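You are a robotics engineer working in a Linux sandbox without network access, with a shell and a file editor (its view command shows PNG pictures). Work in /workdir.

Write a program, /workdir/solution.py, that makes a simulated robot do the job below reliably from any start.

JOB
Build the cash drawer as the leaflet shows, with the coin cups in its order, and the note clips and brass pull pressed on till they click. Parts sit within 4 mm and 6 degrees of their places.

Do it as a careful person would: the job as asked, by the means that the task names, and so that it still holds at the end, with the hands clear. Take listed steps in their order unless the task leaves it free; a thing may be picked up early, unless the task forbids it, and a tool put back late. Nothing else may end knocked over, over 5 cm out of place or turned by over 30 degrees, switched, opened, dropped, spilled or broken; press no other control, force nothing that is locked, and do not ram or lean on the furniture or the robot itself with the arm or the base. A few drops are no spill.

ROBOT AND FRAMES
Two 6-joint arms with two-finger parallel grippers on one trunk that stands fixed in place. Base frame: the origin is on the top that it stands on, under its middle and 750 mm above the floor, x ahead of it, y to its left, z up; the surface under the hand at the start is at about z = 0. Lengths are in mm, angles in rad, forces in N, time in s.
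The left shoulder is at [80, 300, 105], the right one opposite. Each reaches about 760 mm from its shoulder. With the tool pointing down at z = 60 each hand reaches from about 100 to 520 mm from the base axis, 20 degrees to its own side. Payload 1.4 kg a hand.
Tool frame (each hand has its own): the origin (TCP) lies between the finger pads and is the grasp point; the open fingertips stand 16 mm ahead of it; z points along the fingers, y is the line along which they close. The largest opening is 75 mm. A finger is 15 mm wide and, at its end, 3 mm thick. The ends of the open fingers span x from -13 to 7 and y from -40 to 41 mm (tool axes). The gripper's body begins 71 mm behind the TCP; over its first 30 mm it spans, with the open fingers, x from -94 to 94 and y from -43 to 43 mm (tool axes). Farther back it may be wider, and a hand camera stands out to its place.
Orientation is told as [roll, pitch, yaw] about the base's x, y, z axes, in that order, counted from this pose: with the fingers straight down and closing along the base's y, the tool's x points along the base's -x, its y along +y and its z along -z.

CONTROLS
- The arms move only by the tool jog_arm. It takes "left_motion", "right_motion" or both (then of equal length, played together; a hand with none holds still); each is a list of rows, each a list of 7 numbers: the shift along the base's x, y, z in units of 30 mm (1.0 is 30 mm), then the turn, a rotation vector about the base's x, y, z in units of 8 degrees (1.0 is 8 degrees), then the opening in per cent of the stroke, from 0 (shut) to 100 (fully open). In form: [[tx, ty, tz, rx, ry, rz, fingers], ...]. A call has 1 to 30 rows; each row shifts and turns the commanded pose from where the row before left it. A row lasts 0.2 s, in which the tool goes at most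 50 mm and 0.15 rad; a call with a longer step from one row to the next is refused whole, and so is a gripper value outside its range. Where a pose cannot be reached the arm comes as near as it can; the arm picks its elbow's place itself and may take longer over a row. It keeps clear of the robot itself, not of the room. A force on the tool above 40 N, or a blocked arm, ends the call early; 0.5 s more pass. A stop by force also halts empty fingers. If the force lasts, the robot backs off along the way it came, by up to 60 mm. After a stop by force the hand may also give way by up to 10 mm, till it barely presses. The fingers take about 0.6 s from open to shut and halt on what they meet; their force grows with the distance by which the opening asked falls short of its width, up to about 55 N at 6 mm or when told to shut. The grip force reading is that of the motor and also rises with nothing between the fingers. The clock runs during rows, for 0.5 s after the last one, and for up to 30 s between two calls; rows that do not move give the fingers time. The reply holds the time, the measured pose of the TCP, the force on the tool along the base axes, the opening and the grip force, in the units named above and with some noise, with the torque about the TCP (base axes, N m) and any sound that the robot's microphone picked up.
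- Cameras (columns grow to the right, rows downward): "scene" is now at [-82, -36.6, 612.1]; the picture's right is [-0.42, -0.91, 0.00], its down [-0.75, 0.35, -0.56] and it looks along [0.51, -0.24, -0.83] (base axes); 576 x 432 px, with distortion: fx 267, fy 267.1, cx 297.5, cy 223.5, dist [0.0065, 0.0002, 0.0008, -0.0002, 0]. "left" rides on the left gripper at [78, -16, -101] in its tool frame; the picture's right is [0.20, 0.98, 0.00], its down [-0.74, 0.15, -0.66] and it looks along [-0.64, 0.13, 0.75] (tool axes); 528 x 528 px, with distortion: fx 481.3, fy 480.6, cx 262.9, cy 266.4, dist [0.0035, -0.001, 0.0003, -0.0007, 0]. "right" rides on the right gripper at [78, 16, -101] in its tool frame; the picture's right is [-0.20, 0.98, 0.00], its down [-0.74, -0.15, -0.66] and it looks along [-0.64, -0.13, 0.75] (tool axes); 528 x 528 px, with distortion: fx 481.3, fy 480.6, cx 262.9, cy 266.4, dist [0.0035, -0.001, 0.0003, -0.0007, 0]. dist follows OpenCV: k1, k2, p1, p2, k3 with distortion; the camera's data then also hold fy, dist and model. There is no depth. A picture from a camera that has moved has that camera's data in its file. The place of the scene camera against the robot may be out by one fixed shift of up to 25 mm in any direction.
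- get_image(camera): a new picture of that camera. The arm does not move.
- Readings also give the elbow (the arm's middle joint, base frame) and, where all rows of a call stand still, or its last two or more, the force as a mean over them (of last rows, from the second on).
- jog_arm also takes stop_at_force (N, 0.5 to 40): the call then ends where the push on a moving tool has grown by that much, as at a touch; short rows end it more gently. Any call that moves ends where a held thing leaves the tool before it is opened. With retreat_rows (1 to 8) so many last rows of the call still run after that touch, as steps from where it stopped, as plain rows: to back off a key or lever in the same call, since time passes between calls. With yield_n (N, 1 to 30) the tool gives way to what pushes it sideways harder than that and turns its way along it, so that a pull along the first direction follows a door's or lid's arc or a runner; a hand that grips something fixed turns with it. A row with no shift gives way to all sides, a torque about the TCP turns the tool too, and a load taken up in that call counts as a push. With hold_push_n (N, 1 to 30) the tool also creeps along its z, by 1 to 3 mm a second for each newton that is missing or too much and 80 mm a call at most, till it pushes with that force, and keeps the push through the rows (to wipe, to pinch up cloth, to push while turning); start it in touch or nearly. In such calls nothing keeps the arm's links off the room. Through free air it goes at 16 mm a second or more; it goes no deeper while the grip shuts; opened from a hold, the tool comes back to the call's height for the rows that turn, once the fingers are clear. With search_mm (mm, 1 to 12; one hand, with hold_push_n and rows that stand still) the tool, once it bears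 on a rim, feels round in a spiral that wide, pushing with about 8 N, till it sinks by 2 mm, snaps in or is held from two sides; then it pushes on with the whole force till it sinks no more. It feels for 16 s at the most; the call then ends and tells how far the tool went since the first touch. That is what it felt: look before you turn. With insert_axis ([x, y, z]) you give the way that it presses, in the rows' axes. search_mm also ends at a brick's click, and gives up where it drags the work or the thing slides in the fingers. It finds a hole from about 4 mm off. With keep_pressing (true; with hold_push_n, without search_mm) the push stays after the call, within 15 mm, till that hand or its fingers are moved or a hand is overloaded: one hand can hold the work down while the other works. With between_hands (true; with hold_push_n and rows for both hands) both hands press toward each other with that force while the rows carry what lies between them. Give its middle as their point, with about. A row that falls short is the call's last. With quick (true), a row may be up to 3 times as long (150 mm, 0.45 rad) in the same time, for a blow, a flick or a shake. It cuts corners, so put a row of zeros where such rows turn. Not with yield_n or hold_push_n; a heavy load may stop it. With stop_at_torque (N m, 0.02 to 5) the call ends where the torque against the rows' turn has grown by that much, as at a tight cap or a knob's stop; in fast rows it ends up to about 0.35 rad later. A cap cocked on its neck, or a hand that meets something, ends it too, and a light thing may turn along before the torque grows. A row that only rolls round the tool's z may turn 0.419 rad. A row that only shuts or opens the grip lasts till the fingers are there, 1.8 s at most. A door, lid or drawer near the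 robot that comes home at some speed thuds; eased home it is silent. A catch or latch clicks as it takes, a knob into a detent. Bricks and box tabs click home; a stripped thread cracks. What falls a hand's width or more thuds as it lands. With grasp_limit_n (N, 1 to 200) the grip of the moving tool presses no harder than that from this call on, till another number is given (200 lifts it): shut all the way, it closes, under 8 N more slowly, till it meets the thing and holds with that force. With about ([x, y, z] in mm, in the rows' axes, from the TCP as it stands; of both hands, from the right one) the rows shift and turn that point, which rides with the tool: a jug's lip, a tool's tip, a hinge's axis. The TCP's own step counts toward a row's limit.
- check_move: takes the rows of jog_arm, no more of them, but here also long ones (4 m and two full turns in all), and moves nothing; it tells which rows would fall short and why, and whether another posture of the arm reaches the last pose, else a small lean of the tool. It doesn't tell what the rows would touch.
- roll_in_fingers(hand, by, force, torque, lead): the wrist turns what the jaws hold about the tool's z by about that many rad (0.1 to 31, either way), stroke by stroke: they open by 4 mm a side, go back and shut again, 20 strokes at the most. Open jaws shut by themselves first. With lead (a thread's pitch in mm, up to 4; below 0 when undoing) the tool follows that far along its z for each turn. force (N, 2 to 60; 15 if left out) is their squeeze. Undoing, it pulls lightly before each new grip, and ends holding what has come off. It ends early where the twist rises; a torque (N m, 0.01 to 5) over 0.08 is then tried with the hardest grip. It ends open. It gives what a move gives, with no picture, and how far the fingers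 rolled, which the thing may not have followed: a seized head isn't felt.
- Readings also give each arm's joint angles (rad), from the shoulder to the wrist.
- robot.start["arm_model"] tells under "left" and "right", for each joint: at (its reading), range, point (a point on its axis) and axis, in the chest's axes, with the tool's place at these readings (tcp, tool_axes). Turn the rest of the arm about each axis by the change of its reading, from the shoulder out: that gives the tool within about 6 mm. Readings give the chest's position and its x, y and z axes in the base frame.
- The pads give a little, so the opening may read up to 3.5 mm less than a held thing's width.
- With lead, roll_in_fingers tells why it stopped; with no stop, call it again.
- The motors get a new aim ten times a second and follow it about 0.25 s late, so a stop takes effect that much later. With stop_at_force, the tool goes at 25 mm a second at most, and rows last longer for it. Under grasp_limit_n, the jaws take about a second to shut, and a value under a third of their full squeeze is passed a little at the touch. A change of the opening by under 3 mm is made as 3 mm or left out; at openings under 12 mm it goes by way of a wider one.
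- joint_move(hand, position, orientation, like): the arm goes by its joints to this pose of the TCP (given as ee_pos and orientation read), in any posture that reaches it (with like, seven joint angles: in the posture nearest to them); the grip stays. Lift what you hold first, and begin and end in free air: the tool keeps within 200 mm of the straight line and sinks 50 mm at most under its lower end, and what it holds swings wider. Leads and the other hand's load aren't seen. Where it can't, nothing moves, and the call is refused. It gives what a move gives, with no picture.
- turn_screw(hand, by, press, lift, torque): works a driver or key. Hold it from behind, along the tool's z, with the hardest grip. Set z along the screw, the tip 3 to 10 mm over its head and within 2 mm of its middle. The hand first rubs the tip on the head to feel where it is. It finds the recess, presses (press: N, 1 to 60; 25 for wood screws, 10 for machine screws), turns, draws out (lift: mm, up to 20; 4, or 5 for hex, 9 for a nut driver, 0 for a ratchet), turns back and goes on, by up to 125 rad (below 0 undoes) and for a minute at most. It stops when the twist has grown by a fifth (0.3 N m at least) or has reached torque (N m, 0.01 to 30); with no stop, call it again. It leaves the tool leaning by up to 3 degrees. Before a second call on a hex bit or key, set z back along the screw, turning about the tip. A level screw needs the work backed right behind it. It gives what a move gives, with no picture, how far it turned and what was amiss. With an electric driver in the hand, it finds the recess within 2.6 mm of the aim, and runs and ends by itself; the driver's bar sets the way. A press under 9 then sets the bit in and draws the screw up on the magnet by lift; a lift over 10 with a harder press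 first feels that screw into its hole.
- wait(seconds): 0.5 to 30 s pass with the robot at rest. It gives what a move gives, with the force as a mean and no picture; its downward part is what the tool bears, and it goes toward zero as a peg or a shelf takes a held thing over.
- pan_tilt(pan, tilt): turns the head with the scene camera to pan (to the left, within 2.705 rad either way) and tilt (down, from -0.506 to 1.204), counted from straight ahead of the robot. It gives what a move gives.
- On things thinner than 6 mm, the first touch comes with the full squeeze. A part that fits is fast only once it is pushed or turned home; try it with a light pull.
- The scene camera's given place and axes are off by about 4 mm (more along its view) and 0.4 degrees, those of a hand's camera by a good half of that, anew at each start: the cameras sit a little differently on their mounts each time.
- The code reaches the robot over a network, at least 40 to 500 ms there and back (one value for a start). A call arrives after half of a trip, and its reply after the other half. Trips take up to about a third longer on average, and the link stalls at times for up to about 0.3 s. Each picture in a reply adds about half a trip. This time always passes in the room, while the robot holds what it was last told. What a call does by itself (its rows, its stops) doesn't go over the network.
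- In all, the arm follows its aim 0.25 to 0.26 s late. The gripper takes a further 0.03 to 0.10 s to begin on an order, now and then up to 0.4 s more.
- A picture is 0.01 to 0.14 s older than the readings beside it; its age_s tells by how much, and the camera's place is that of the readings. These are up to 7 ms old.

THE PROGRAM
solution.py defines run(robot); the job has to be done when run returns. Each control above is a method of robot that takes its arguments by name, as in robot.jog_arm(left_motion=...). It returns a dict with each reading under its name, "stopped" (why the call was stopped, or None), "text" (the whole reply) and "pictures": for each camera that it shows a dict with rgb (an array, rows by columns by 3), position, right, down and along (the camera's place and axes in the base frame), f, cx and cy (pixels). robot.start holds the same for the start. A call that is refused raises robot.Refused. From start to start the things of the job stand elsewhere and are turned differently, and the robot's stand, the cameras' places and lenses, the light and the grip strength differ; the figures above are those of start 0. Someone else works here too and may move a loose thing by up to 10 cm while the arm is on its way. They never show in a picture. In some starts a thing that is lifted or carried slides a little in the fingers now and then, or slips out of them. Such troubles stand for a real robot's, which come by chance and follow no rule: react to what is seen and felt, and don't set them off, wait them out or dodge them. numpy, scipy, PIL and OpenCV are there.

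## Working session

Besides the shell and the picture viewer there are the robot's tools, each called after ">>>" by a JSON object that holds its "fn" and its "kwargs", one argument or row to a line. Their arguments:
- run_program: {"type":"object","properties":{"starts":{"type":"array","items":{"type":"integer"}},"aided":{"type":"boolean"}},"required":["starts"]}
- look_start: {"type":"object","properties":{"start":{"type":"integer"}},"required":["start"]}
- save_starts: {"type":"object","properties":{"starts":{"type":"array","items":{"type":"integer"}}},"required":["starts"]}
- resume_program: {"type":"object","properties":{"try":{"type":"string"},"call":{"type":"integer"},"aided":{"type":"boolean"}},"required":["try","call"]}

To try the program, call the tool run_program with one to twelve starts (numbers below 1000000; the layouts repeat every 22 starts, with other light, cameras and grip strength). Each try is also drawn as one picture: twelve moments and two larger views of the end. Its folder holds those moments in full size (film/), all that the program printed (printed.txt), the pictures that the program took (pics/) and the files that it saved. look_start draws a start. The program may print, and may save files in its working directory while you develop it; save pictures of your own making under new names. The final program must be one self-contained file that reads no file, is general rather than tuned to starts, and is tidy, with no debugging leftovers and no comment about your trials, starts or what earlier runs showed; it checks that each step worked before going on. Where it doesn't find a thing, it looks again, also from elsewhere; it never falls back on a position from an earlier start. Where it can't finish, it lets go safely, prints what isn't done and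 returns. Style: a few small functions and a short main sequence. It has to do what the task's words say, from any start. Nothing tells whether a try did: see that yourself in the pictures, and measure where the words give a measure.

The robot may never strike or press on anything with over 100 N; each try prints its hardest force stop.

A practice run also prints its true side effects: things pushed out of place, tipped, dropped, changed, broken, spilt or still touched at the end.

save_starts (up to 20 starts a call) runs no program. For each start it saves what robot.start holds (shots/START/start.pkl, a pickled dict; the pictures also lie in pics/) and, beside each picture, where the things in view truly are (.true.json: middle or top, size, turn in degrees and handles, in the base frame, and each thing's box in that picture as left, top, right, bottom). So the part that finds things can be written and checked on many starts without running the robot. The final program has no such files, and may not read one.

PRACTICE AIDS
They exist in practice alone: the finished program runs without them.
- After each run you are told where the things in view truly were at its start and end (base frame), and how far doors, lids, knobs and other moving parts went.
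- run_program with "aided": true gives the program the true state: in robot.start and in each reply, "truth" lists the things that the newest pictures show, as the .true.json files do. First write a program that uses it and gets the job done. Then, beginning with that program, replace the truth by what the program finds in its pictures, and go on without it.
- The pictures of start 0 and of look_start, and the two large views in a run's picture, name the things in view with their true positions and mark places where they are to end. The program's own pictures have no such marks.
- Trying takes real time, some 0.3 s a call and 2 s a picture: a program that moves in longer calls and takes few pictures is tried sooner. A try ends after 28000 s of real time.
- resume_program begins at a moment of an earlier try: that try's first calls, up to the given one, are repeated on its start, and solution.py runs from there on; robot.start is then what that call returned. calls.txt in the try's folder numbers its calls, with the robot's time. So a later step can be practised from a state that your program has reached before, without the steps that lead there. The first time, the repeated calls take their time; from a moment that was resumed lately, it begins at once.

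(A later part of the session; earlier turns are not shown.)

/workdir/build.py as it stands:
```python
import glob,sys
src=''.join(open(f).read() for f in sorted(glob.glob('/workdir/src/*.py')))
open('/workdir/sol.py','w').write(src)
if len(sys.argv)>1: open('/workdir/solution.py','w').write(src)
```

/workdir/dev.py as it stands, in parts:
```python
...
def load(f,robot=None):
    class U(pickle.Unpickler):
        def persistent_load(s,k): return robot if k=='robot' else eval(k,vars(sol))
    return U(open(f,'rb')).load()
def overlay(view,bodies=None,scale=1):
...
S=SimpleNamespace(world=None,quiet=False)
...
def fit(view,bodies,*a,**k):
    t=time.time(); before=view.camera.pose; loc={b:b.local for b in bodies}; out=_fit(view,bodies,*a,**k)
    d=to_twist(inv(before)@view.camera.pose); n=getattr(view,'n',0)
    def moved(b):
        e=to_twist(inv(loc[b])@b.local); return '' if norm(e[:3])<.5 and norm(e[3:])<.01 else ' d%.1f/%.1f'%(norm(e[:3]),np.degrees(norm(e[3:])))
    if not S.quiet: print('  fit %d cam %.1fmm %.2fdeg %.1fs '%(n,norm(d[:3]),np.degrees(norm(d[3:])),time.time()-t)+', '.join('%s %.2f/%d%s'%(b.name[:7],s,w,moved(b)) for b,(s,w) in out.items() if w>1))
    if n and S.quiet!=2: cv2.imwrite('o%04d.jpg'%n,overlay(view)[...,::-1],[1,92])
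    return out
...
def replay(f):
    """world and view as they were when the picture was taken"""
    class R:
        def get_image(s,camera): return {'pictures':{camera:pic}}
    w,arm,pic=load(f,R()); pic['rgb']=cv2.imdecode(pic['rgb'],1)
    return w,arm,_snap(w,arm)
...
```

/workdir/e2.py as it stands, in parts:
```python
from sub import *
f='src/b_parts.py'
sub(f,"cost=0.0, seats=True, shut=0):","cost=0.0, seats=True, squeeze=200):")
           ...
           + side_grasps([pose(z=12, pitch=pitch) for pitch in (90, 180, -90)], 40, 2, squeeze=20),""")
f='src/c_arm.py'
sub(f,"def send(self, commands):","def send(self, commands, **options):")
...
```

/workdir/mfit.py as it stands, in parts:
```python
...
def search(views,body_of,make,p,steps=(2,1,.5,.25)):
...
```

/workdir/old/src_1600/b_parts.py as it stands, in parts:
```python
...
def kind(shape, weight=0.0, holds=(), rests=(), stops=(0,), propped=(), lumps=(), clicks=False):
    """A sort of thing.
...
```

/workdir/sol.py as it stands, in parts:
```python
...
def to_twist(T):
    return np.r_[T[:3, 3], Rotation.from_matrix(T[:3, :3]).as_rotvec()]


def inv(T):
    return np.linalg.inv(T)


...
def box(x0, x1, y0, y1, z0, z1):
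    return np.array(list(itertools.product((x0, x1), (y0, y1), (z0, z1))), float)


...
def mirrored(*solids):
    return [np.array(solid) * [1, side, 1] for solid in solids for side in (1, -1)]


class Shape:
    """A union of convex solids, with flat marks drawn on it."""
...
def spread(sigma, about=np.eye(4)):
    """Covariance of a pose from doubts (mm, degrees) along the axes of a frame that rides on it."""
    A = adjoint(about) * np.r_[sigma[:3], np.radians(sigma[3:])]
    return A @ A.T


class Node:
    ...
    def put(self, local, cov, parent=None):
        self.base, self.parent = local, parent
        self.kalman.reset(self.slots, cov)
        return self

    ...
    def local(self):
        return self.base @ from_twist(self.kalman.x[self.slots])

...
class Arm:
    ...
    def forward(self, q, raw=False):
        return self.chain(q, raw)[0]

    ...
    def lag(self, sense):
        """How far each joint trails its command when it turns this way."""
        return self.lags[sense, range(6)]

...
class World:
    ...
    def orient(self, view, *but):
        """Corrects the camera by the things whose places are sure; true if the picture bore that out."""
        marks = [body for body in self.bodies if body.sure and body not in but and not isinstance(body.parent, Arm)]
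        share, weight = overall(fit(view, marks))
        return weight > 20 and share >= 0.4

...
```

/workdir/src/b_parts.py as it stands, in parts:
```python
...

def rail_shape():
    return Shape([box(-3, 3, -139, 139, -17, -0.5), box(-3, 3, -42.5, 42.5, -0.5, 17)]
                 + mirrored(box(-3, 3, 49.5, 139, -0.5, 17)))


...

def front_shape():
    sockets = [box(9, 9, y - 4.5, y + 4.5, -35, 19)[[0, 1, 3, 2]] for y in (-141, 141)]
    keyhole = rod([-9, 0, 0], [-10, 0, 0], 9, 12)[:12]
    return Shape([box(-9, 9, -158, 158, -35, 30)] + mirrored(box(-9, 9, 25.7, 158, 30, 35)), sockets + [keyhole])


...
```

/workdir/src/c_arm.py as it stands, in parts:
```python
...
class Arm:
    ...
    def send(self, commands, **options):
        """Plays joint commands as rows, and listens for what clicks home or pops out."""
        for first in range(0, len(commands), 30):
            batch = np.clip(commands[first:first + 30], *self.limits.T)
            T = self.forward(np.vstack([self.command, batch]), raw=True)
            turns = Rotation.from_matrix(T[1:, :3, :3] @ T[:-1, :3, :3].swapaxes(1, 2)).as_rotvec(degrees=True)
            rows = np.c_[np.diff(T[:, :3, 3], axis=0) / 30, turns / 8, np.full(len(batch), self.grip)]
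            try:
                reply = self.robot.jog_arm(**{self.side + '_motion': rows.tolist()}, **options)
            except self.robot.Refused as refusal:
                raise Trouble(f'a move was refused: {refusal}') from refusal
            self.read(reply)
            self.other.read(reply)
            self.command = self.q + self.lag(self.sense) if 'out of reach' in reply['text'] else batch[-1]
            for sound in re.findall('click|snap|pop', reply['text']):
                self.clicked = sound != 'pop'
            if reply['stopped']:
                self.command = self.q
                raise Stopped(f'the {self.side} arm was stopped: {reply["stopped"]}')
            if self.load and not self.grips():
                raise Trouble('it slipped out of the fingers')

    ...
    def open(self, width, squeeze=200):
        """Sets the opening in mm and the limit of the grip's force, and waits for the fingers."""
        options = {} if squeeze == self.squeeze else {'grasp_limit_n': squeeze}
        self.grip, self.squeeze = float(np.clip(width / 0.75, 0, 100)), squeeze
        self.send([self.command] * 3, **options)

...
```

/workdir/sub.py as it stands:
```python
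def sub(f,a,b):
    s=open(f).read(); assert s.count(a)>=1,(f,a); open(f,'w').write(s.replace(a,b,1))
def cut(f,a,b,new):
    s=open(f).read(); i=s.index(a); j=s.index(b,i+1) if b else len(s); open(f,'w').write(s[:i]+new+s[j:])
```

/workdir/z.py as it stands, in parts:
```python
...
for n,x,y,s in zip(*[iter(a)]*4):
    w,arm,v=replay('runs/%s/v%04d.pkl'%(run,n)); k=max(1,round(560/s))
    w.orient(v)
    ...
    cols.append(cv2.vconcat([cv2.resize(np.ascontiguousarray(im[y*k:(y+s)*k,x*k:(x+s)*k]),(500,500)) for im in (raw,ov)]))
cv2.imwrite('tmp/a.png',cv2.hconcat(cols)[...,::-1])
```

```bash
cd /workdir && cat > x13.py <<'E'
from dev import *
import glob
run=sys.argv[1]; lo,hi=int(sys.argv[2]),int(sys.argv[3])
for f in sorted(glob.glob('runs/%s/v*.pkl'%run)):
    n=int(f[-8:-4])
    if lo<=n<=hi:
        w,arm,pic=load(f,None)
        if arm is None: continue
        A,B=arm.forward(arm.command-arm.lag(arm.sense),raw=True),arm.forward(arm.q,raw=True)
        print(n,arm.side,'xyz',(A-B)[:3,3],'rot',Rotation.from_matrix(A[:3,:3]@B[:3,:3].T).as_rotvec(degrees=True),'F',arm.force,arm.sense,np.round(arm.lags[1:]*1000).astype(int).ravel())
E
python x13.py 035_start34 225 640 | awk 'NR<10 || NR%4==0'
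```

```text
230 right xyz [-0.39 -0.92  2.52] rot [-0.49 -0.46 -0.12] F [-0.8  1.6 -2.8] [ 0 -1 -1  1  0  0] [  7  17  12   6  12  14  -5 -18 -13 -10 -12 -10]
233 right xyz [-0.44  0.75  0.71] rot [ 0.2  -0.07 -0.12] F [5.8 1.7 1.8] [-1 -1  1 -1  1 -1] [  6  17  14   6  12  14  -5 -21 -13 -10 -10 -11]
235 right xyz [ 0.05 -0.45  0.32] rot [ 0.14 -0.07  0.23] F [2.1 0.7 1.4] [ 0  0  1 -1 -1  1] [  6  17  15   6  12  14  -5 -21 -13 -11 -11 -11]
238 right xyz [-0.01  0.49  1.92] rot [ 0.17 -0.2   0.22] F [ 0.1 -0.4  2.1] [ 0  1  1 -1  0  0] [  6  17  15   6  12  14  -5 -21 -13 -11 -11 -11]
240 right xyz [0.22 0.57 1.74] rot [ 0.09 -0.1  -0.01] F [-0.2  2.   2.6] [ 0  1  1 -1  0 -1] [  6  17  15   6  12  14  -5 -21 -13 -11 -11 -11]
242 right xyz [0.53 0.03 0.83] rot [ 0.03 -0.05  0.22] F [-0.4  0.   1.7] [ 0  1  1 -1  0  1] [  6  17  15   6  12  14  -5 -21 -13 -11 -11 -11]
244 right xyz [0.37 0.61 0.76] rot [ 0.14  0.1  -0.06] F [1.  0.5 1.9] [ 0  1  1 -1  0 -1] [  6  17  15   6  12  14  -5 -21 -13 -11 -11 -11]
246 right xyz [ 0.42  0.03 -2.76] rot [-0.07  0.15  0.09] F [2.4 0.8 6.9] [ 0  1  1 -1 -1  0] [  6  17  15   6  12  14  -5 -21 -13 -11 -11 -11]
248 right xyz [ 0.77  0.13 -8.04] rot [0.03 0.14 0.07] F [ 2.4  0.8 11. ] [ 0  1  1 -1  0  0] [  6  17  15   6  12  14  -5 -21 -13 -11 -11 -11]
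260 right xyz [-0.04  0.96 -7.97] rot [ 0.08  0.02 -0.01] F [ 5.2  0.8 12.9] [ 0  1  1 -1  1 -1] [  6  17  15   6  12  14  -5 -21 -13 -11 -11 -11]
278 right xyz [ 0.98  0.55 -7.41] rot [-0.01  0.07  0.15] F [5.5 0.2 5.9] [ 1 -1  1 -1  1  0] [  6  17  15   6  12  14  -5 -21 -13 -11 -11 -11]
295 right xyz [ 1.36 -0.71 -7.28] rot [-0.07 -0.09  0.27] F [5.2 0.1 5.4] [ 1 -1  1 -1  1  1] [  6  17  15   6  12  14  -5 -21 -13 -11 -11 -11]
314 right xyz [ 0.8  -1.46 -7.89] rot [-0.25 -0.43 -0.06] F [ 2.2 -0.3 10.2] [ 1  1  1 -1  1  1] [  6  17  15   6  12  14  -5 -21 -13 -11 -11 -11]
334 right xyz [-1.18 -1.2  -7.65] rot [-0.08  0.35 -0.27] F [1.  1.  8.2] [-1  1  1 -1 -1  0] [  6  17  15   6  12  14  -5 -21 -13 -11 -11 -11]
346 right xyz [-1.92 -1.2  -2.38] rot [ 0.03  0.2  -0.11] F [ 1.9 -0.6  2.2] [ 0  0  1 -1 -1  0] [  6  17  17   4  12  14  -5 -24 -11 -12 -11 -11]
360 right xyz [-0.88 -0.88 -0.96] rot [ 0.1  -0.45  0.17] F [-0.7 -0.7  3. ] [ 0  1  1 -1 -1 -1] [  6  17  17   4  12  14  -5 -24 -11 -12 -11 -11]
368 right xyz [-0.56 -0.17 -6.39] rot [ 0.28 -0.19  0.09] F [-0.1 -0.4  8.3] [ 0  1  1 -1 -1  0] [  6  17  17   4  12  14  -5 -24 -11 -12 -11 -11]
388 right xyz [-0.05 -0.82 -7.63] rot [ 0.83 -0.2  -0.43] F [3.7 1.6 7.5] [-1  0  1 -1 -1 -1] [  6  17  17   4  12  14  -5 -24 -11 -12 -11 -11]
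408 right xyz [-0.35  0.55 -7.92] rot [ 0.56  0.44 -0.11] F [4.8 0.6 5. ] [-1 -1  1 -1 -1 -1] [  6  17  17   4  12  14  -5 -24 -11 -12 -11 -11]
428 right xyz [-1.66  0.11 -6.87] rot [ 0.74 -0.13 -0.  ] F [5.4 1.2 4.5] [-1 -1  1 -1 -1 -1] [  6  17  17   4  12  14  -5 -24 -11 -12 -11 -11]
448 right xyz [ 0.07  1.45 -6.88] rot [ 1.33 -0.1  -0.16] F [ 3.7 -0.1  3.4] [-1 -1  1 -1 -1 -1] [  6  17  17   4  12  14  -5 -24 -11 -12 -11 -11]
468 right xyz [ 1.57 -0.82 -6.77] rot [ 1.28 -0.7  -0.69] F [5.2 1.6 3.8] [-1 -1  1 -1 -1 -1] [  6  17  17   4  12  14  -5 -24 -11 -12 -11 -11]
481 right xyz [-1.61 -0.72  1.25] rot [ 0.61 -0.6   0.29] F [-2.3 -0.1  0.7] [-1  1  1 -1 -1 -1] [  6  17  20   2  12  14  -9 -29  -8 -15 -11 -11]
490 right xyz [-0.07 -0.76 -4.49] rot [ 0.38 -0.53  0.3 ] F [3.7 0.5 1.8] [-1 -1  1 -1 -1 -1] [  6  17  20   2  12  14  -9 -29  -8 -15 -11 -11]
499 right xyz [-0.01 -0.86 -5.05] rot [ 0.4  -0.9   0.27] F [ 4.4 -0.3  1.5] [ 0 -1  1 -1 -1 -1] [  6  17  20   2  12  14  -9 -29  -8 -15 -11 -11]
514 right xyz [ 0.17 -0.43 -5.19] rot [ 0.95 -1.42  0.26] F [5.2 0.3 0.8] [-1 -1  1 -1 -1 -1] [  6  17  20   2  12  14  -9 -29  -8 -15 -11 -11]
534 right xyz [-0.06 -2.12 -8.42] rot [ 1.31 -1.15  0.21] F [-1.1 -0.4  5.8] [-1  1  1 -1 -1 -1] [  6  17  20   2  12  14  -9 -29  -8 -15 -11 -11]
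552 right xyz [-2.29 -1.21 -5.2 ] rot [ 2.05 -1.08  0.28] F [6.1 1.  1. ] [-1 -1  1 -1 -1 -1] [  6  17  20   2  12  14  -9 -29  -8 -15 -11 -11]
572 right xyz [-2.06  0.46 -7.51] rot [ 2.38 -0.65  1.34] F [5.3 0.5 1.5] [-1 -1  1 -1 -1 -1] [  6  17  20   2  12  14  -9 -29  -8 -15 -11 -11]
592 right xyz [-6.47 -9.7  -7.29] rot [ 0.06  0.69 -0.15] F [0.4 2.  2.7] [-1  0  1 -1 -1 -1] [  6  17  20   2  12  14  -9 -29  -8 -15 -11 -11]
612 right xyz [-10.9   -8.13  -4.98] rot [0.38 0.01 0.81] F [ 0.  -0.1  2.4] [-1  1  1 -1  0 -1] [  6  17  22   2  12  14  -9 -29  -8 -17 -11 -11]
```

```bash
cd /workdir && python - <<'E'
from sub import *
sub('src/c_arm.py',"""            rows = np.c_[np.diff(T[:, :3, 3], axis=0) / 30, turns / 8, np.full(len(batch), self.grip)]
""","""            shifts, turns = np.diff(T[:, :3, 3].round(1), axis=0), np.diff(turns.cumsum(0).round(2), axis=0, prepend=0)
            rows = np.c_[shifts / 30, turns / 8, np.full(len(batch), self.grip)]
""")
sub('src/c_arm.py','''"""Plays joint commands as rows, and listens for what clicks home or pops out."""''','''"""Plays joint commands as rows, rounded as the robot rounds them, and listens for what clicks home or pops out."""''')
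E
cat > x14.py <<'E'
import sys,re,glob,numpy as np
np.set_printoptions(precision=1,suppress=True,linewidth=200)
num=lambda s:np.array([float(x) for x in re.findall(r'-?\d+\.\d+',s)])
for f in sorted(glob.glob('runs/03[0-5]*/log.txt')):
    s=f.split('/')[1]; prev=None
    for l in open(f):
        if l.startswith('LEG'): name=' '.join(l.split()[1:3]); k=0
        if l.startswith(' hold'): prev=-num(l)[1:]; k=0; contact=False
        if l.startswith(('   slide','   peck','   press')): contact=True
        if 'in hand' in l and prev is not None:
            v=num(l)[:6]; d=(v-prev)[[0,2,4]]; k+=1
            if not contact and (abs(d[0])>2.5 or abs(d[1])>2.5 or abs(d[2])>3.5): print(s,name,'pic',k,l.split()[2],'jump',d)
            prev=v
        if 'not show' in l: print(s,l.strip())
E
python x14.py
```

```text
030_start18 note clip: it does not show in the hand
030_start8 back board pic 2 [102] jump [ 0.1  4.4 -0.5]
030_start8 oak front pic 18 [584] jump [ 0.4  0.6 -3.9]
035_start24 red cup pic 2 [686] jump [-0.8  3.8 -0.6]
035_start24 blue cup pic 2 [755] jump [ 0.1  4.8 -3.5]
035_start24 note clip: it does not show in the hand
035_start24 note clip pic 1 [995] jump [-2.6  0.5 -2.9]
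035_start24 note clip pic 2 [997] jump [ 2.6 -1.7  0.1]
035_start25 cross rail pic 4 [372] jump [ 5.2 -0.6 -1.3]
035_start28 red cup pic 1 [800] jump [-3.9 -3.1 -0. ]
035_start28 brass pull pic 2 [1112] jump [ 1.4  1.4 -3.6]
035_start34 divider right pic 4 [652] jump [-3.  -0.8 -1.1]
035_start36 note clip: it does not show in the hand
035_start36 note clip pic 1 [885] jump [-1.6  1.1  4.5]
035_start36 note clip: it does not show in the hand
```

```bash
cd /workdir && python - <<'E'
from sub import *
cut('src/b_parts.py','def rail_shape():','def front_shape():','''def slab(axis, half, *outline):
    """A prism from an outline in the upright plane along x (axis 0) or y (axis 1)."""
    return [[(u, v, z), (v, u, z)][axis] for u, z in outline for v in (half, -half)]


def rail_shape():
    middle = slab(1, 3, (-42.5, -0.5), (42.5, -0.5), (42.5, 14), (41, 17), (-41, 17), (-42.5, 14))
    return Shape([box(-3, 3, -139, 139, -17, -0.5), middle]
                 + mirrored(slab(1, 3, (49.5, -0.5), (139, -0.5), (139, 17), (51, 17), (49.5, 14))))


def divider_shape():
    return Shape([slab(0, 3, (-96.5, -5.7), (-39.55, -5.7), (-39.55, -20), (-41.05, -23), (-96.5, -23)),
                  slab(0, 3, (96.5, -5.7), (-32.45, -5.7), (-32.45, -20), (-30.95, -23), (96.5, -23)),
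                  box(-96.5, 96.5, -3, 3, -5.7, 11), slab(0, 3, (-28, 11), (96.5, 11), (96.5, 23), (-12, 23))])


''')
E
python build.py
cat > hd.py <<'E'
# dataset of holds: pictures of the load before any contact
import re,glob,numpy as np
num=lambda s:np.array([float(x) for x in re.findall(r'-?\d+\.\d+',s)])
def holds(pat,runs='035'):
    out=[]
    for f in sorted(glob.glob('runs/%s*/log.txt'%runs)):
        cur=None
        for l in open(f):
            if l.startswith('LEG'): name=' '.join(l.split()[1:3]); cur=None
            if l.startswith(' hold') and re.search(pat,name): cur=[]; out.append((f.split('/')[1],name,cur))
            if l.startswith(('   slide','   peck','   press','RECOVER')): cur=None
            if 'in hand' in l and cur is not None:
                if abs(num(l)[8])<6 and abs(num(l)[7])<10: cur=None
                else: cur.append(int(l.split()[2][1:-1]))
    return out
E
cat > x15.py <<'E'
from dev import *
from hd import *
S.quiet=2
for run,name,ns in holds(sys.argv[1]):
    base=None; line=''
    for n in ns[:5]:
        w,arm,v=replay('runs/%s/v%04d.pkl'%(run,n)); p=arm.load
        if base is None: base=p.local
        w.orient(v)
        p.put(base,spread([4,.3,4,.5,4,.5],inv(base)),arm)
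        sh,wt=fit(v,[p],0)[p]
        d=to_twist(p.local@inv(base))
        line+=' | %4.1f %4.1f %4.1f %.2f'%(d[0],d[2],np.degrees(d[4]),sh)
    print(run[9:],name[:5],[g is arm.grasp for g in p.kind.grasps].index(True),line,flush=True)
E
time python x15.py 'rail|divider' | sort -k2,2 -s
```

```text
23 cross 21  | -0.4  1.4  0.1 0.82 | -0.3  1.5  0.3 0.80 | -0.3  1.5  0.3 0.79 | -0.3  1.5  0.3 0.81 | -0.3  1.5  0.3 0.79
24 cross 15  |  1.0  1.7  0.7 0.82 |  1.1  1.1  0.9 0.82 |  1.2  1.1  1.0 0.82 |  1.1  1.0  0.9 0.81 |  1.1  1.1  1.0 0.81
25 cross 14  |  0.7  1.1 -0.2 0.81 |  0.7  1.4  0.1 0.82 |  0.7  1.4  0.1 0.83 |  0.7  1.4  0.1 0.83 |  0.7  1.5 -0.0 0.82
25 cross 14  |  7.1 -1.1 -0.1 0.80 |  7.1 -0.9 -0.1 0.81 |  7.0 -0.9 -0.2 0.82 |  7.1 -0.9 -0.2 0.82 |  7.0 -0.9 -0.2 0.81
28 cross 26  |  1.0  1.2  0.4 0.81 |  1.2  0.8  0.5 0.78 |  1.2  1.0  0.5 0.77 |  1.2  1.1  0.5 0.78 |  1.2  1.1  0.5 0.78
30 cross 15  | -0.7  1.3  0.5 0.80 | -0.7  1.2  0.6 0.79 | -0.6  1.1  0.6 0.80 | -0.6  1.2  0.7 0.79 | -0.7  1.3  0.5 0.79
33 cross 21  | -1.0  1.1  0.2 0.83 | -1.0  1.3  0.3 0.80 | -1.0  1.2  0.2 0.80 | -1.0  1.3  0.2 0.80 | -1.0  1.2  0.2 0.80
34 cross 27  | -2.7  1.4 -0.5 0.83 | -2.9  1.5 -0.8 0.79 | -2.9  1.5 -0.8 0.80 | -2.8  1.4 -0.7 0.81 | -2.8  1.5 -0.7 0.80
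36 cross 21  | -0.2  1.2  0.2 0.82 | -0.2  1.1  0.3 0.82 | -0.1  1.1  0.3 0.82 | -0.2  1.1  0.3 0.82 | -0.2  1.1  0.3 0.82
4 cross 20  | -0.7  1.6  0.0 0.79 | -0.6  1.8 -0.0 0.80 | -0.6  1.8 -0.0 0.80 | -0.6  1.9 -0.0 0.80 | -0.7  1.9 -0.0 0.80
40 cross 21  | -0.5  0.8  0.1 0.80 | -0.5  1.1  0.2 0.76 | -0.5  1.0  0.2 0.76 | -0.5  1.0  0.2 0.78 | -0.4  1.0  0.3 0.78
23 divid 12  | -0.8 -0.2 -1.2 0.85 | -0.6  0.3 -1.0 0.78 |  0.1  1.1 -2.9 0.80 | -0.7  0.7 -0.7 0.76 | -1.7  0.5 -0.1 0.78
23 divid 12  | -0.9  0.7 -1.1 0.83 | -0.5  0.1 -0.0 0.79 | -0.6  0.5  0.0 0.79 | -0.9  1.2  0.1 0.80 | -0.8  0.8  0.2 0.81
24 divid 12  | -0.4  0.9  0.7 0.80 | -0.5  0.8  1.0 0.79 | -0.5  0.7  1.0 0.79 | -0.8  1.0  1.2 0.79 | -0.5  0.8  1.1 0.79
24 divid 12  |  0.1  0.4  0.5 0.81 |  0.3  0.2  0.5 0.82 |  0.4  0.1  0.5 0.82 |  0.2  0.4  0.6 0.82 |  0.3  0.3  0.6 0.81
28 divid 12  | -0.3  1.3  0.3 0.82 |  0.2  2.1 -0.8 0.79 | -0.2  1.2  1.4 0.79 | -0.4  1.3  1.6 0.78 | -0.4  1.5  1.6 0.78
28 divid 12  | -1.2  1.1  0.9 0.81 | -0.9  0.6  1.1 0.80 | -0.9  0.6  1.1 0.81 | -1.7  0.6 -2.0 0.78 | -1.0  0.9  1.2 0.79
30 divid 12  | -1.5  1.0  0.6 0.82 | -0.8  0.5  0.3 0.78 | -0.8  0.4  0.4 0.78 | -1.5  1.1  1.3 0.80 | -1.5  1.1  1.3 0.79
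30 divid 12  | -1.0  1.1  0.7 0.82 | -0.4  1.7 -0.5 0.80 | -0.3  1.5 -0.5 0.80 | -0.7  0.9  1.2 0.78 | -0.7  0.8  0.8 0.76
33 divid 12  | -0.8  1.1  0.1 0.84 |  0.3  2.4 -0.9 0.81 |  0.4  1.7 -0.8 0.79 | -1.3  1.6  0.7 0.82 | -1.1  1.3  0.6 0.80
33 divid 12  | -1.7  1.2 -0.4 0.82 | -0.4  2.1 -0.5 0.80 | -1.4  1.2  0.5 0.79 | -2.7  0.1  0.7 0.74 | -1.7  1.3  0.2 0.80
34 divid 12  | -0.4  1.1  0.0 0.80 | -0.8  1.3  0.0 0.77 | -1.1  1.5  0.1 0.77 | -0.5  1.0 -0.4 0.77 | -1.1  1.3 -1.9 0.80
34 divid 12  | -2.1  0.0 -0.9 0.70 | -6.9 -2.2 -1.5 0.76 | -7.5 -2.4 -4.4 0.80 | -7.1 -1.9 -1.6 0.78
36 divid 12  | -0.6  0.9  0.7 0.82 | -0.7  0.7 -1.2 0.81 | -0.4  0.6  0.4 0.81 | -0.6  1.0  0.6 0.81 | -0.8  0.8 -0.8 0.78
36 divid 12  |  1.5  2.4 -3.2 0.80 |  0.7  0.6  3.1 0.82 |  0.3 -0.1  4.3 0.82 |  0.3  0.1  4.7 0.83 | -0.3 -0.0  1.1 0.77
4 divid 8  | -1.3  0.9 -0.7 0.83 | -1.6  1.2 -0.3 0.79 | -1.5  1.1 -0.4 0.79 | -1.7  1.3 -0.2 0.79 | -1.7  1.3 -0.4 0.79
4 divid 12  | -0.5  0.2 -0.4 0.82 | -0.3  0.2 -0.0 0.82 | -0.5  0.4  0.1 0.82 | -0.8  0.8  0.3 0.81 | -0.3  0.3 -0.5 0.81
40 divid 12  | -0.2 -0.8 -0.5 0.82 | -0.4 -0.4  0.4 0.78 | -0.6 -0.2  0.6 0.76 | -0.5 -0.3  0.5 0.77 | -0.2 -0.6  0.1 0.76
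40 divid 12  | -0.3  0.5  1.1 0.81
real	0m58.551s
user	0m57.383s
sys	0m1.364s
```

```bash
cd /workdir && cat > x16.py <<'E'
from dev import *
from hd import *
S.quiet=2
H=holds('divider'); cols=[]
for run,i,k in (('035_start36',1,0),('035_start36',1,3),('035_start23',0,2),('035_start4',0,2)):
    ns=[h for h in H if h[0]==run][i][2]
    w,arm,v=replay('runs/%s/v%04d.pkl'%(run,ns[0])); base=arm.load.local
    w,arm,v=replay('runs/%s/v%04d.pkl'%(run,ns[k])); w.orient(v); p=arm.load; p.put(base,spread([.01]*6),arm)
    x,y,s,kk=215,220,150,3
    raw=cv2.resize(v.rgb,None,fx=kk,fy=kk,interpolation=cv2.INTER_CUBIC)[::-1,::-1]; ov=overlay(v,[p],scale=kk)
    cols+=[np.ascontiguousarray(im[y*kk:528*kk,x*kk:(x+s)*kk]) for im in (raw,ov)]
cv2.imwrite('tmp/a.png',cv2.vconcat([cv2.hconcat(cols[:4]),cv2.hconcat(cols[4:])])[...,::-1])
E
python x16.py
```

```text
(no output)
```

View /workdir/tmp/a.png

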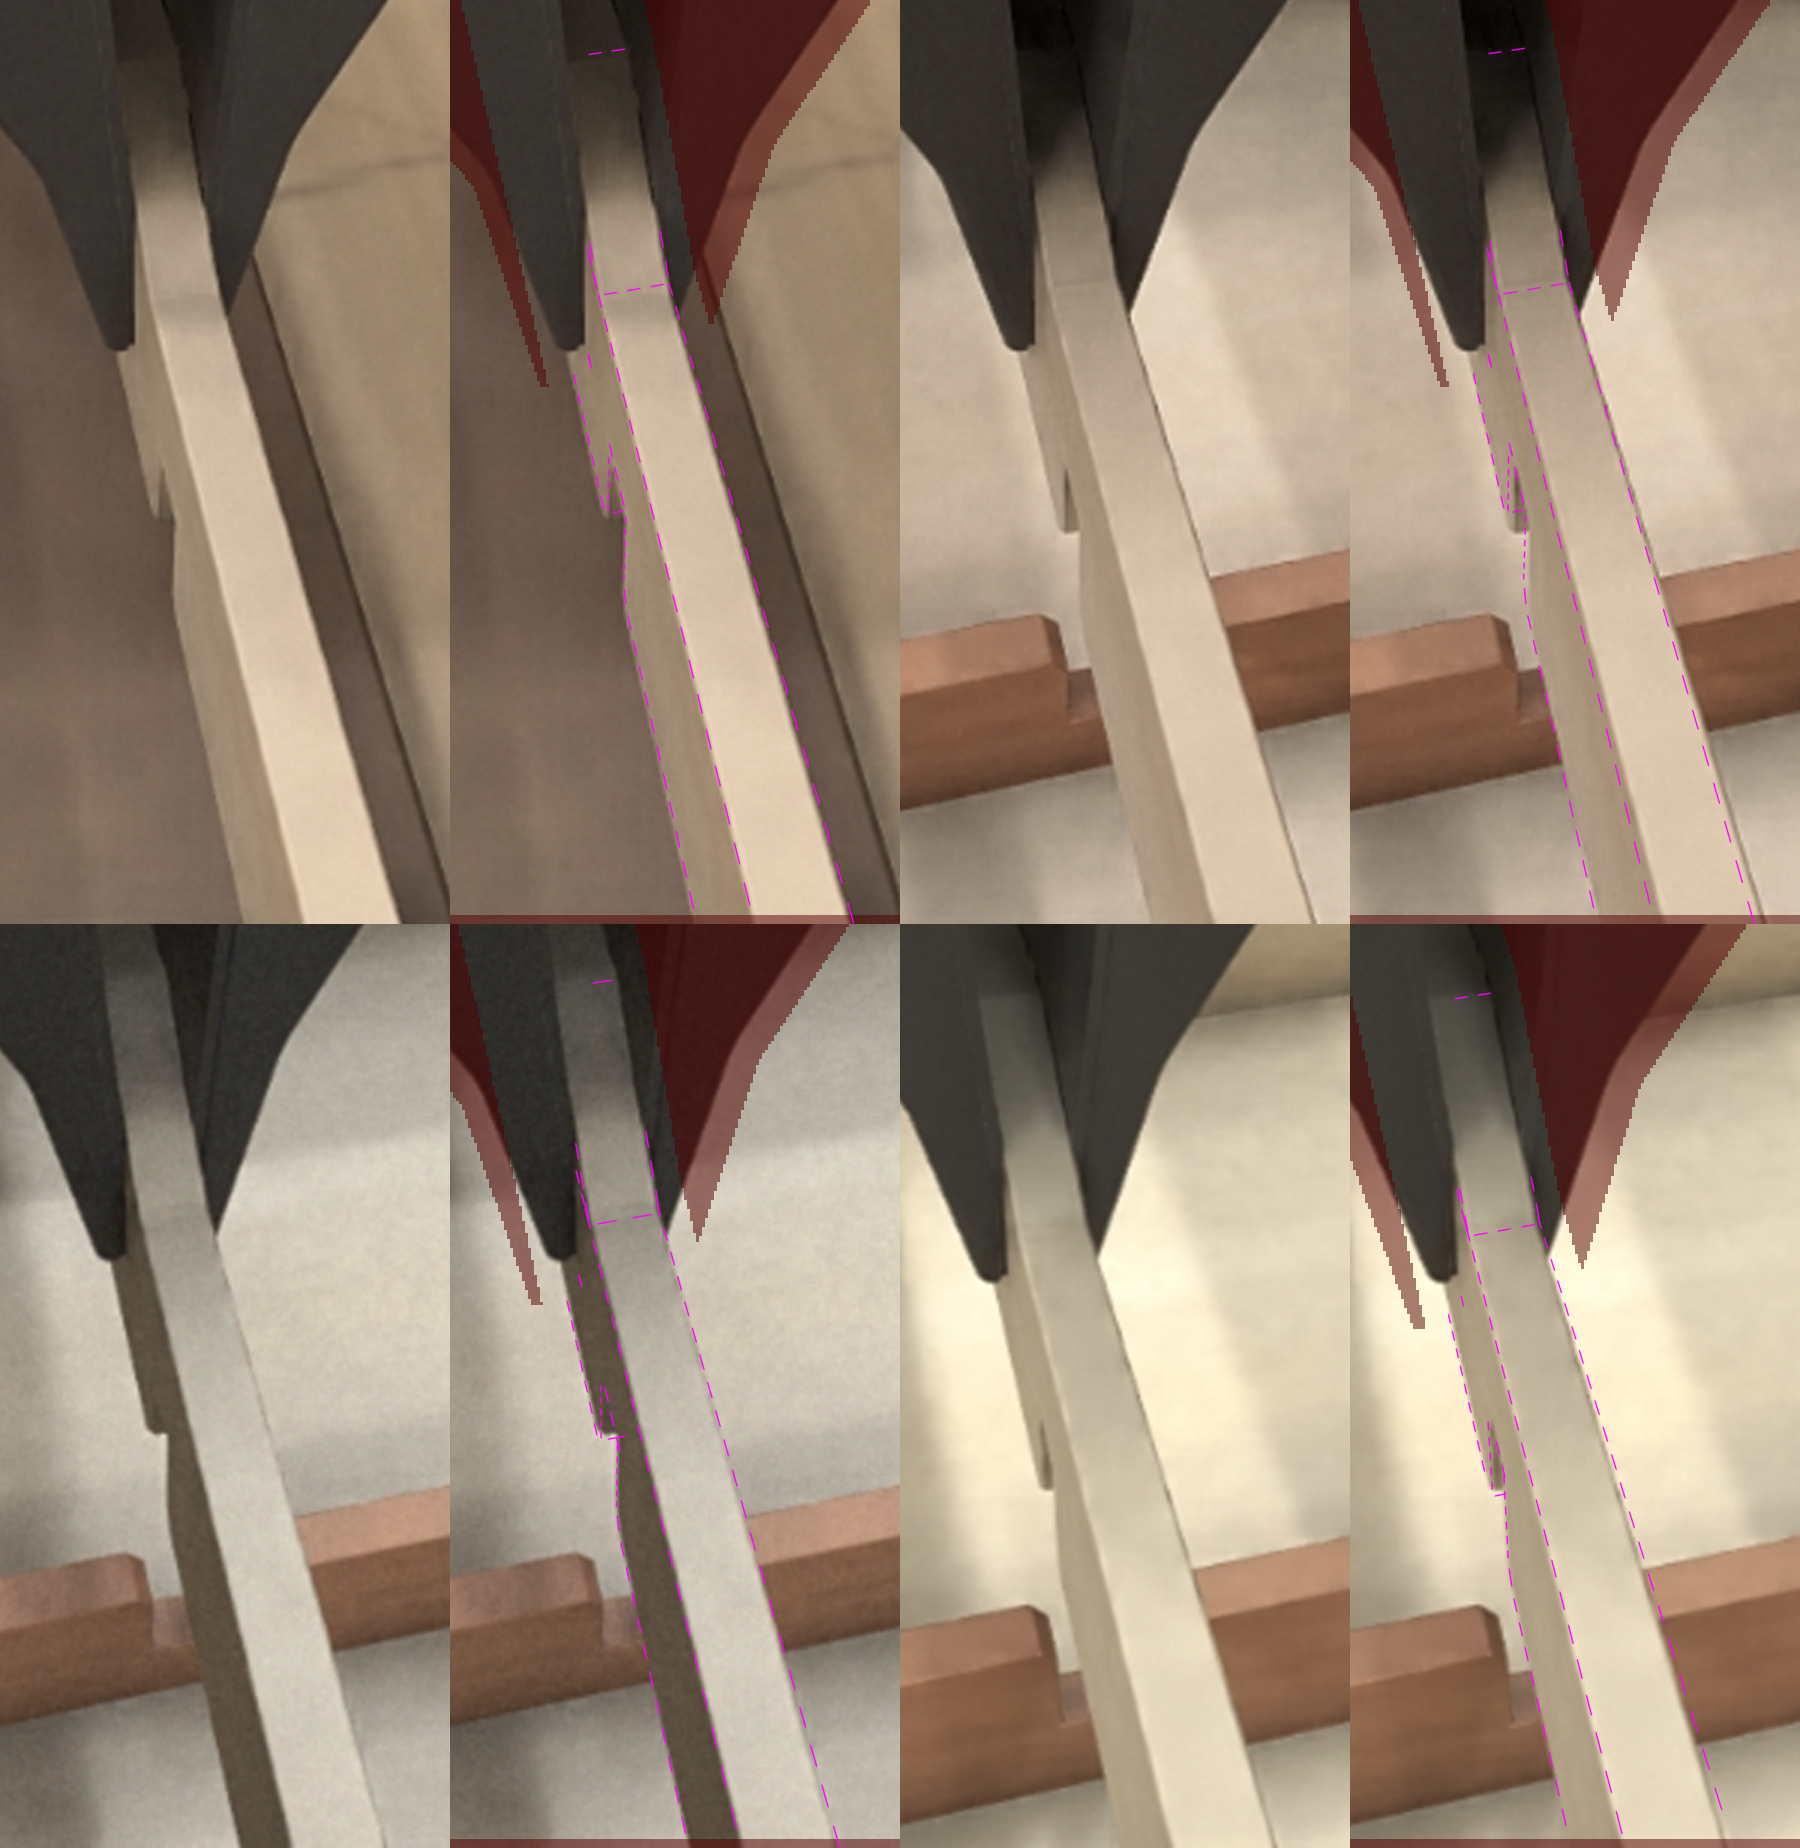

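```bash
cd /workdir && python st.py 035 | cut -c1-220; sed -n '/^def step_down/,/^def press/p;/^def work_in/,/^def press/p' old/src_030/h_handling.py | head -60; grep -n "PECK" old/src_030/*.py
```

```text
back bo 11 direct 8 0.3,0.5/0 0.4,0.2/0 0.3,0.2/1 0.7,-0.4/-0 0.5,0.1/0 0.7,-0.1/0 0.2,0.2/0 0.5,0.2/0
    25 R16 [189]  B53(0.3,-1.4)x20 FAIL end 7.9,-3.2/53
    25 R16 [267]  B43(0.6,1.0)x1>(1.1,1.3) B21(1.1,2.5)x1>(1.4,2.1) B12(1.2,3.7)x1>(1.3,2.3) B8(1.1,3.4)x11>(2.0,4.8) end 1.7,4.7/5
    30 R0 [155]  B6(0.5,0.6)x1>(0.5,-0.2) end 0.5,0.2/-1
brass p 7 direct 6 -0.5,0.5/2 -0.8,0.6/3 -0.5,-0.6/3 -0.3,-0.1/3 -0.4,-0.7/3 -0.8,0.8/3
    24 R0 [1248]  B17(0.4,0.3)x8>(-1.9,3.9) B5(-1.0,3.8)x20 FAIL end -1.1,7.0/5
cross r 11 direct 8 0.4,0.9/2 -0.1,0.3/-3 0.9,1.8/-2 0.2,0.6/-2 0.2,-0.1/-0 0.3,0.1/1 1.0,0.7/3 0.5,0.4/-1
    25 R8 [328]  B42(-0.7,-1.0)x9 FAIL end 1.6,-5.7/47
    25 R8 [401]  B46(-0.3,-2.8)x1>(-0.2,-2.8) B42(-0.1,-2.6)x6 FAIL end 0.5,-6.9/45
    34 R8 [210]  B38(1.0,2.9)x5>(0.1,-2.5) B7(0.0,-2.9)x3>(-0.0,-2.9) end 0.1,-2.7/5
cup 42 direct 38 1.2,1.0/1 0.2,-0.6/-1 0.6,-0.0/-1 -0.8,-0.3/-0 0.6,-0.6/1 0.0,0.4/-1 0.2,0.7/-0 0.3,-0.4/0 0.9,-0.8/1 0.5,1.5/-1 -0.1,1.2/0 0.4,1.0/-1
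    23 R8 [660]  B35(-0.9,-0.0)x1>(3.0,-2.0) end 1.0,-1.2/1
    23 R8 [967]  B30(0.5,2.0)x9>(-2.6,-0.9) end -0.7,-0.9/-0
    28 R0 [778]  B34(1.3,-2.1)x6>(2.3,5.1) B30(2.4,3.5)x2>(2.0,5.0) end 1.5,3.9/-1
    30 R0 [846]  B34(1.3,-1.4)x3>(-1.4,0.1) end -0.6,1.2/-1
divider 33 direct 5 0.6,0.0/1 2.3,1.1/3 1.9,0.7/1 1.8,0.3/3 1.8,0.2/2
    23 R0 [380]  B16(-2.2,-0.6)x20 FAIL end -2.1,-0.2/17
    23 R0 [414]  B52(2.0,1.6)x2>(0.8,1.1) end 2.4,0.8/2
    23 R0 [506]  B15(-1.4,-0.1)x11>(2.5,0.6) end 2.4,0.8/5
    24 R0 [375]  B16(-2.2,-0.1)x20>(1.6,-1.2) B6(1.9,-0.7)x1 FAIL end 1.6,-0.6/3
    24 R0 [500]  B17(-0.6,0.2)x20 FAIL end 1.4,-0.4/15
    28 R0 [322]  B15(-1.4,-0.4)x20 FAIL end -1.3,-0.2/16
    28 R0 [437]  B16(-0.4,0.5)x20 FAIL end -1.1,-0.4/16
    28 R0 [461]  B51(1.0,1.9)x1>(2.8,-0.9) end 2.8,-0.2/-1
    28 R0 [590]  B16(-0.6,0.3)x20 FAIL end -0.9,-0.2/16
    30 R0 [328]  B16(-1.1,0.4)x20 FAIL end -1.4,-0.3/16
    30 R0 [448]  B16(-0.9,0.2)x20 FAIL end -1.7,-0.4/17
    30 R0 [485]  B46(2.1,0.8)x1>(2.3,0.1) B35(3.4,0.9)x1>(3.1,0.4) B14(3.2,0.2)x1>(3.0,0.3) end 2.7,0.5/2
    30 R0 [613]  B15(-1.2,0.0)x20 FAIL end -1.9,-0.4/16
    33 R0 [324]  B16(-2.0,-0.3)x11>(2.4,-0.0) end 2.2,-0.0/0
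    34 R0 [339]  B15(-1.7,-0.0)x20 FAIL end -1.3,0.1/16
    34 R0 [468]  B52(0.8,1.1)x2>(-1.1,1.0) B15(-0.7,1.0)x20 FAIL end -2.1,1.2/16
    34 R0 [608]  B58(3.4,0.7)x1>(3.4,-0.1) B46(3.2,0.1)x1>(3.1,0.3) B26(3.1,-0.1)x1>(2.7,0.9) B16(2.7,1.2)x2>(2.8,0.6) B10(3.0,0.7)x20 FAIL end 10.5,4.8/78
    34 R0 [856]  B57(3.6,-0.3)x13>(-5.6,7.7) B33(-7.0,8.0)x14>(-18.2,-1.3) B17(-19.7,-1.0)x20 FAIL end -19.3,0.6/19
    34 R0 [968]  B18(-3.7,1.0)x20 FAIL end -1.1,1.2/21
    34 R0 [1090]  B20(-5.7,0.2)x20 FAIL end -2.8,0.9/20
    36 R0 [333]  B17(-2.4,-0.6)x20 FAIL end -3.5,-1.2/18
    36 R0 [371]  B50(2.7,0.1)x1>(2.9,-0.1) B36(2.5,-0.2)x1>(2.2,-0.3) B27(2.1,-0.4)x1>(1.5,-0.3) end 1.9,-0.4/4
    36 R0 [461]  B17(-2.3,-0.7)x10>(2.1,-0.2) B10(1.9,0.0)x1>(1.8,0.1) end 1.9,-0.2/4
    4 R8 [322]  B16(-0.2,-0.1)x20 FAIL end -0.4,0.2/16
    4 R8 [437]  B17(-0.4,0.5)x20 FAIL end -2.0,0.1/17
    4 R8 [555]  B16(-2.4,0.7)x20>(2.9,-0.2) end 3.0,-0.2/1
    4 R0 [686]  B16(-1.5,-0.1)x20 FAIL end -1.2,-0.3/17
    40 R0 [358]  B18(-2.7,-0.5)x17>(1.6,0.5) B11(1.6,0.6)x1>(1.7,0.7) end 1.6,1.1/4
note cl 21 direct 15 2.2,-0.3/1 1.8,0.2/1 0.9,-0.5/-0 0.1,0.4/1 0.1,0.5/2 2.1,0.4/1 0.6,0.3/1 1.0,-0.1/-0 -0.0,-0.6/0 1.4,-0.0/1 0.6,-0.2/-1 1.1,-0.7/0
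    23 L8 [1163]  B7(-0.0,-0.4)x2>(-11.8,-0.5) end -12.2,-0.3/-3
    24 L40 [924]  B10(2.0,-3.9)x1>(0.4,0.0) end 0.4,-0.0/2
    24 R8 [1059]  B8(-0.0,0.1)x7>(2.4,-0.3) end 2.6,-0.1/-1
    28 L0 [1083]  B9(-1.3,-1.1)x1>(1.9,-0.3) end 0.8,-0.1/1
    36 R16 [1101]  B9(0.5,0.8)x1>(1.2,-0.3) end 1.7,-1.1/0
    4 L16 [1108]  B9(0.1,0.7)x1>(2.5,-0.2) end 2.7,-0.2/-0
oak fro 7 direct 4 -1.2,0.2/3 -0.1,0.7/3 -0.3,1.0/3 -0.6,0.5/4
    23 R16 [573]  B56(-0.3,0.0)x5>(-0.4,-0.0) end -0.1,0.3/3
    33 R16 [371]  B23(-1.1,1.0)x1>(-0.8,0.9) B9(-0.8,1.0)x1>(-0.6,1.0) end -0.6,1.0/2
    36 R8 [519]  B56(-0.1,1.1)x2>(-2.3,0.7) B51(-2.5,0.6)x1>(-1.1,0.7) B29(-1.3,1.4)x1>(-0.7,1.5) B18(-0.4,1.5)x1>(-0.3,1.2) end -0.3,1.2/3
old/src_030/h_handling.py:5:PECKS = sorted(itertools.product(range(-2, 3), repeat=2), key=lambda step: np.hypot(*step))[:21]
old/src_030/h_handling.py:136:    while tries < len(PECKS):
old/src_030/h_handling.py:151:        spot, tries = centre + 1.1 * np.array(PECKS[tries]), tries + 1
```

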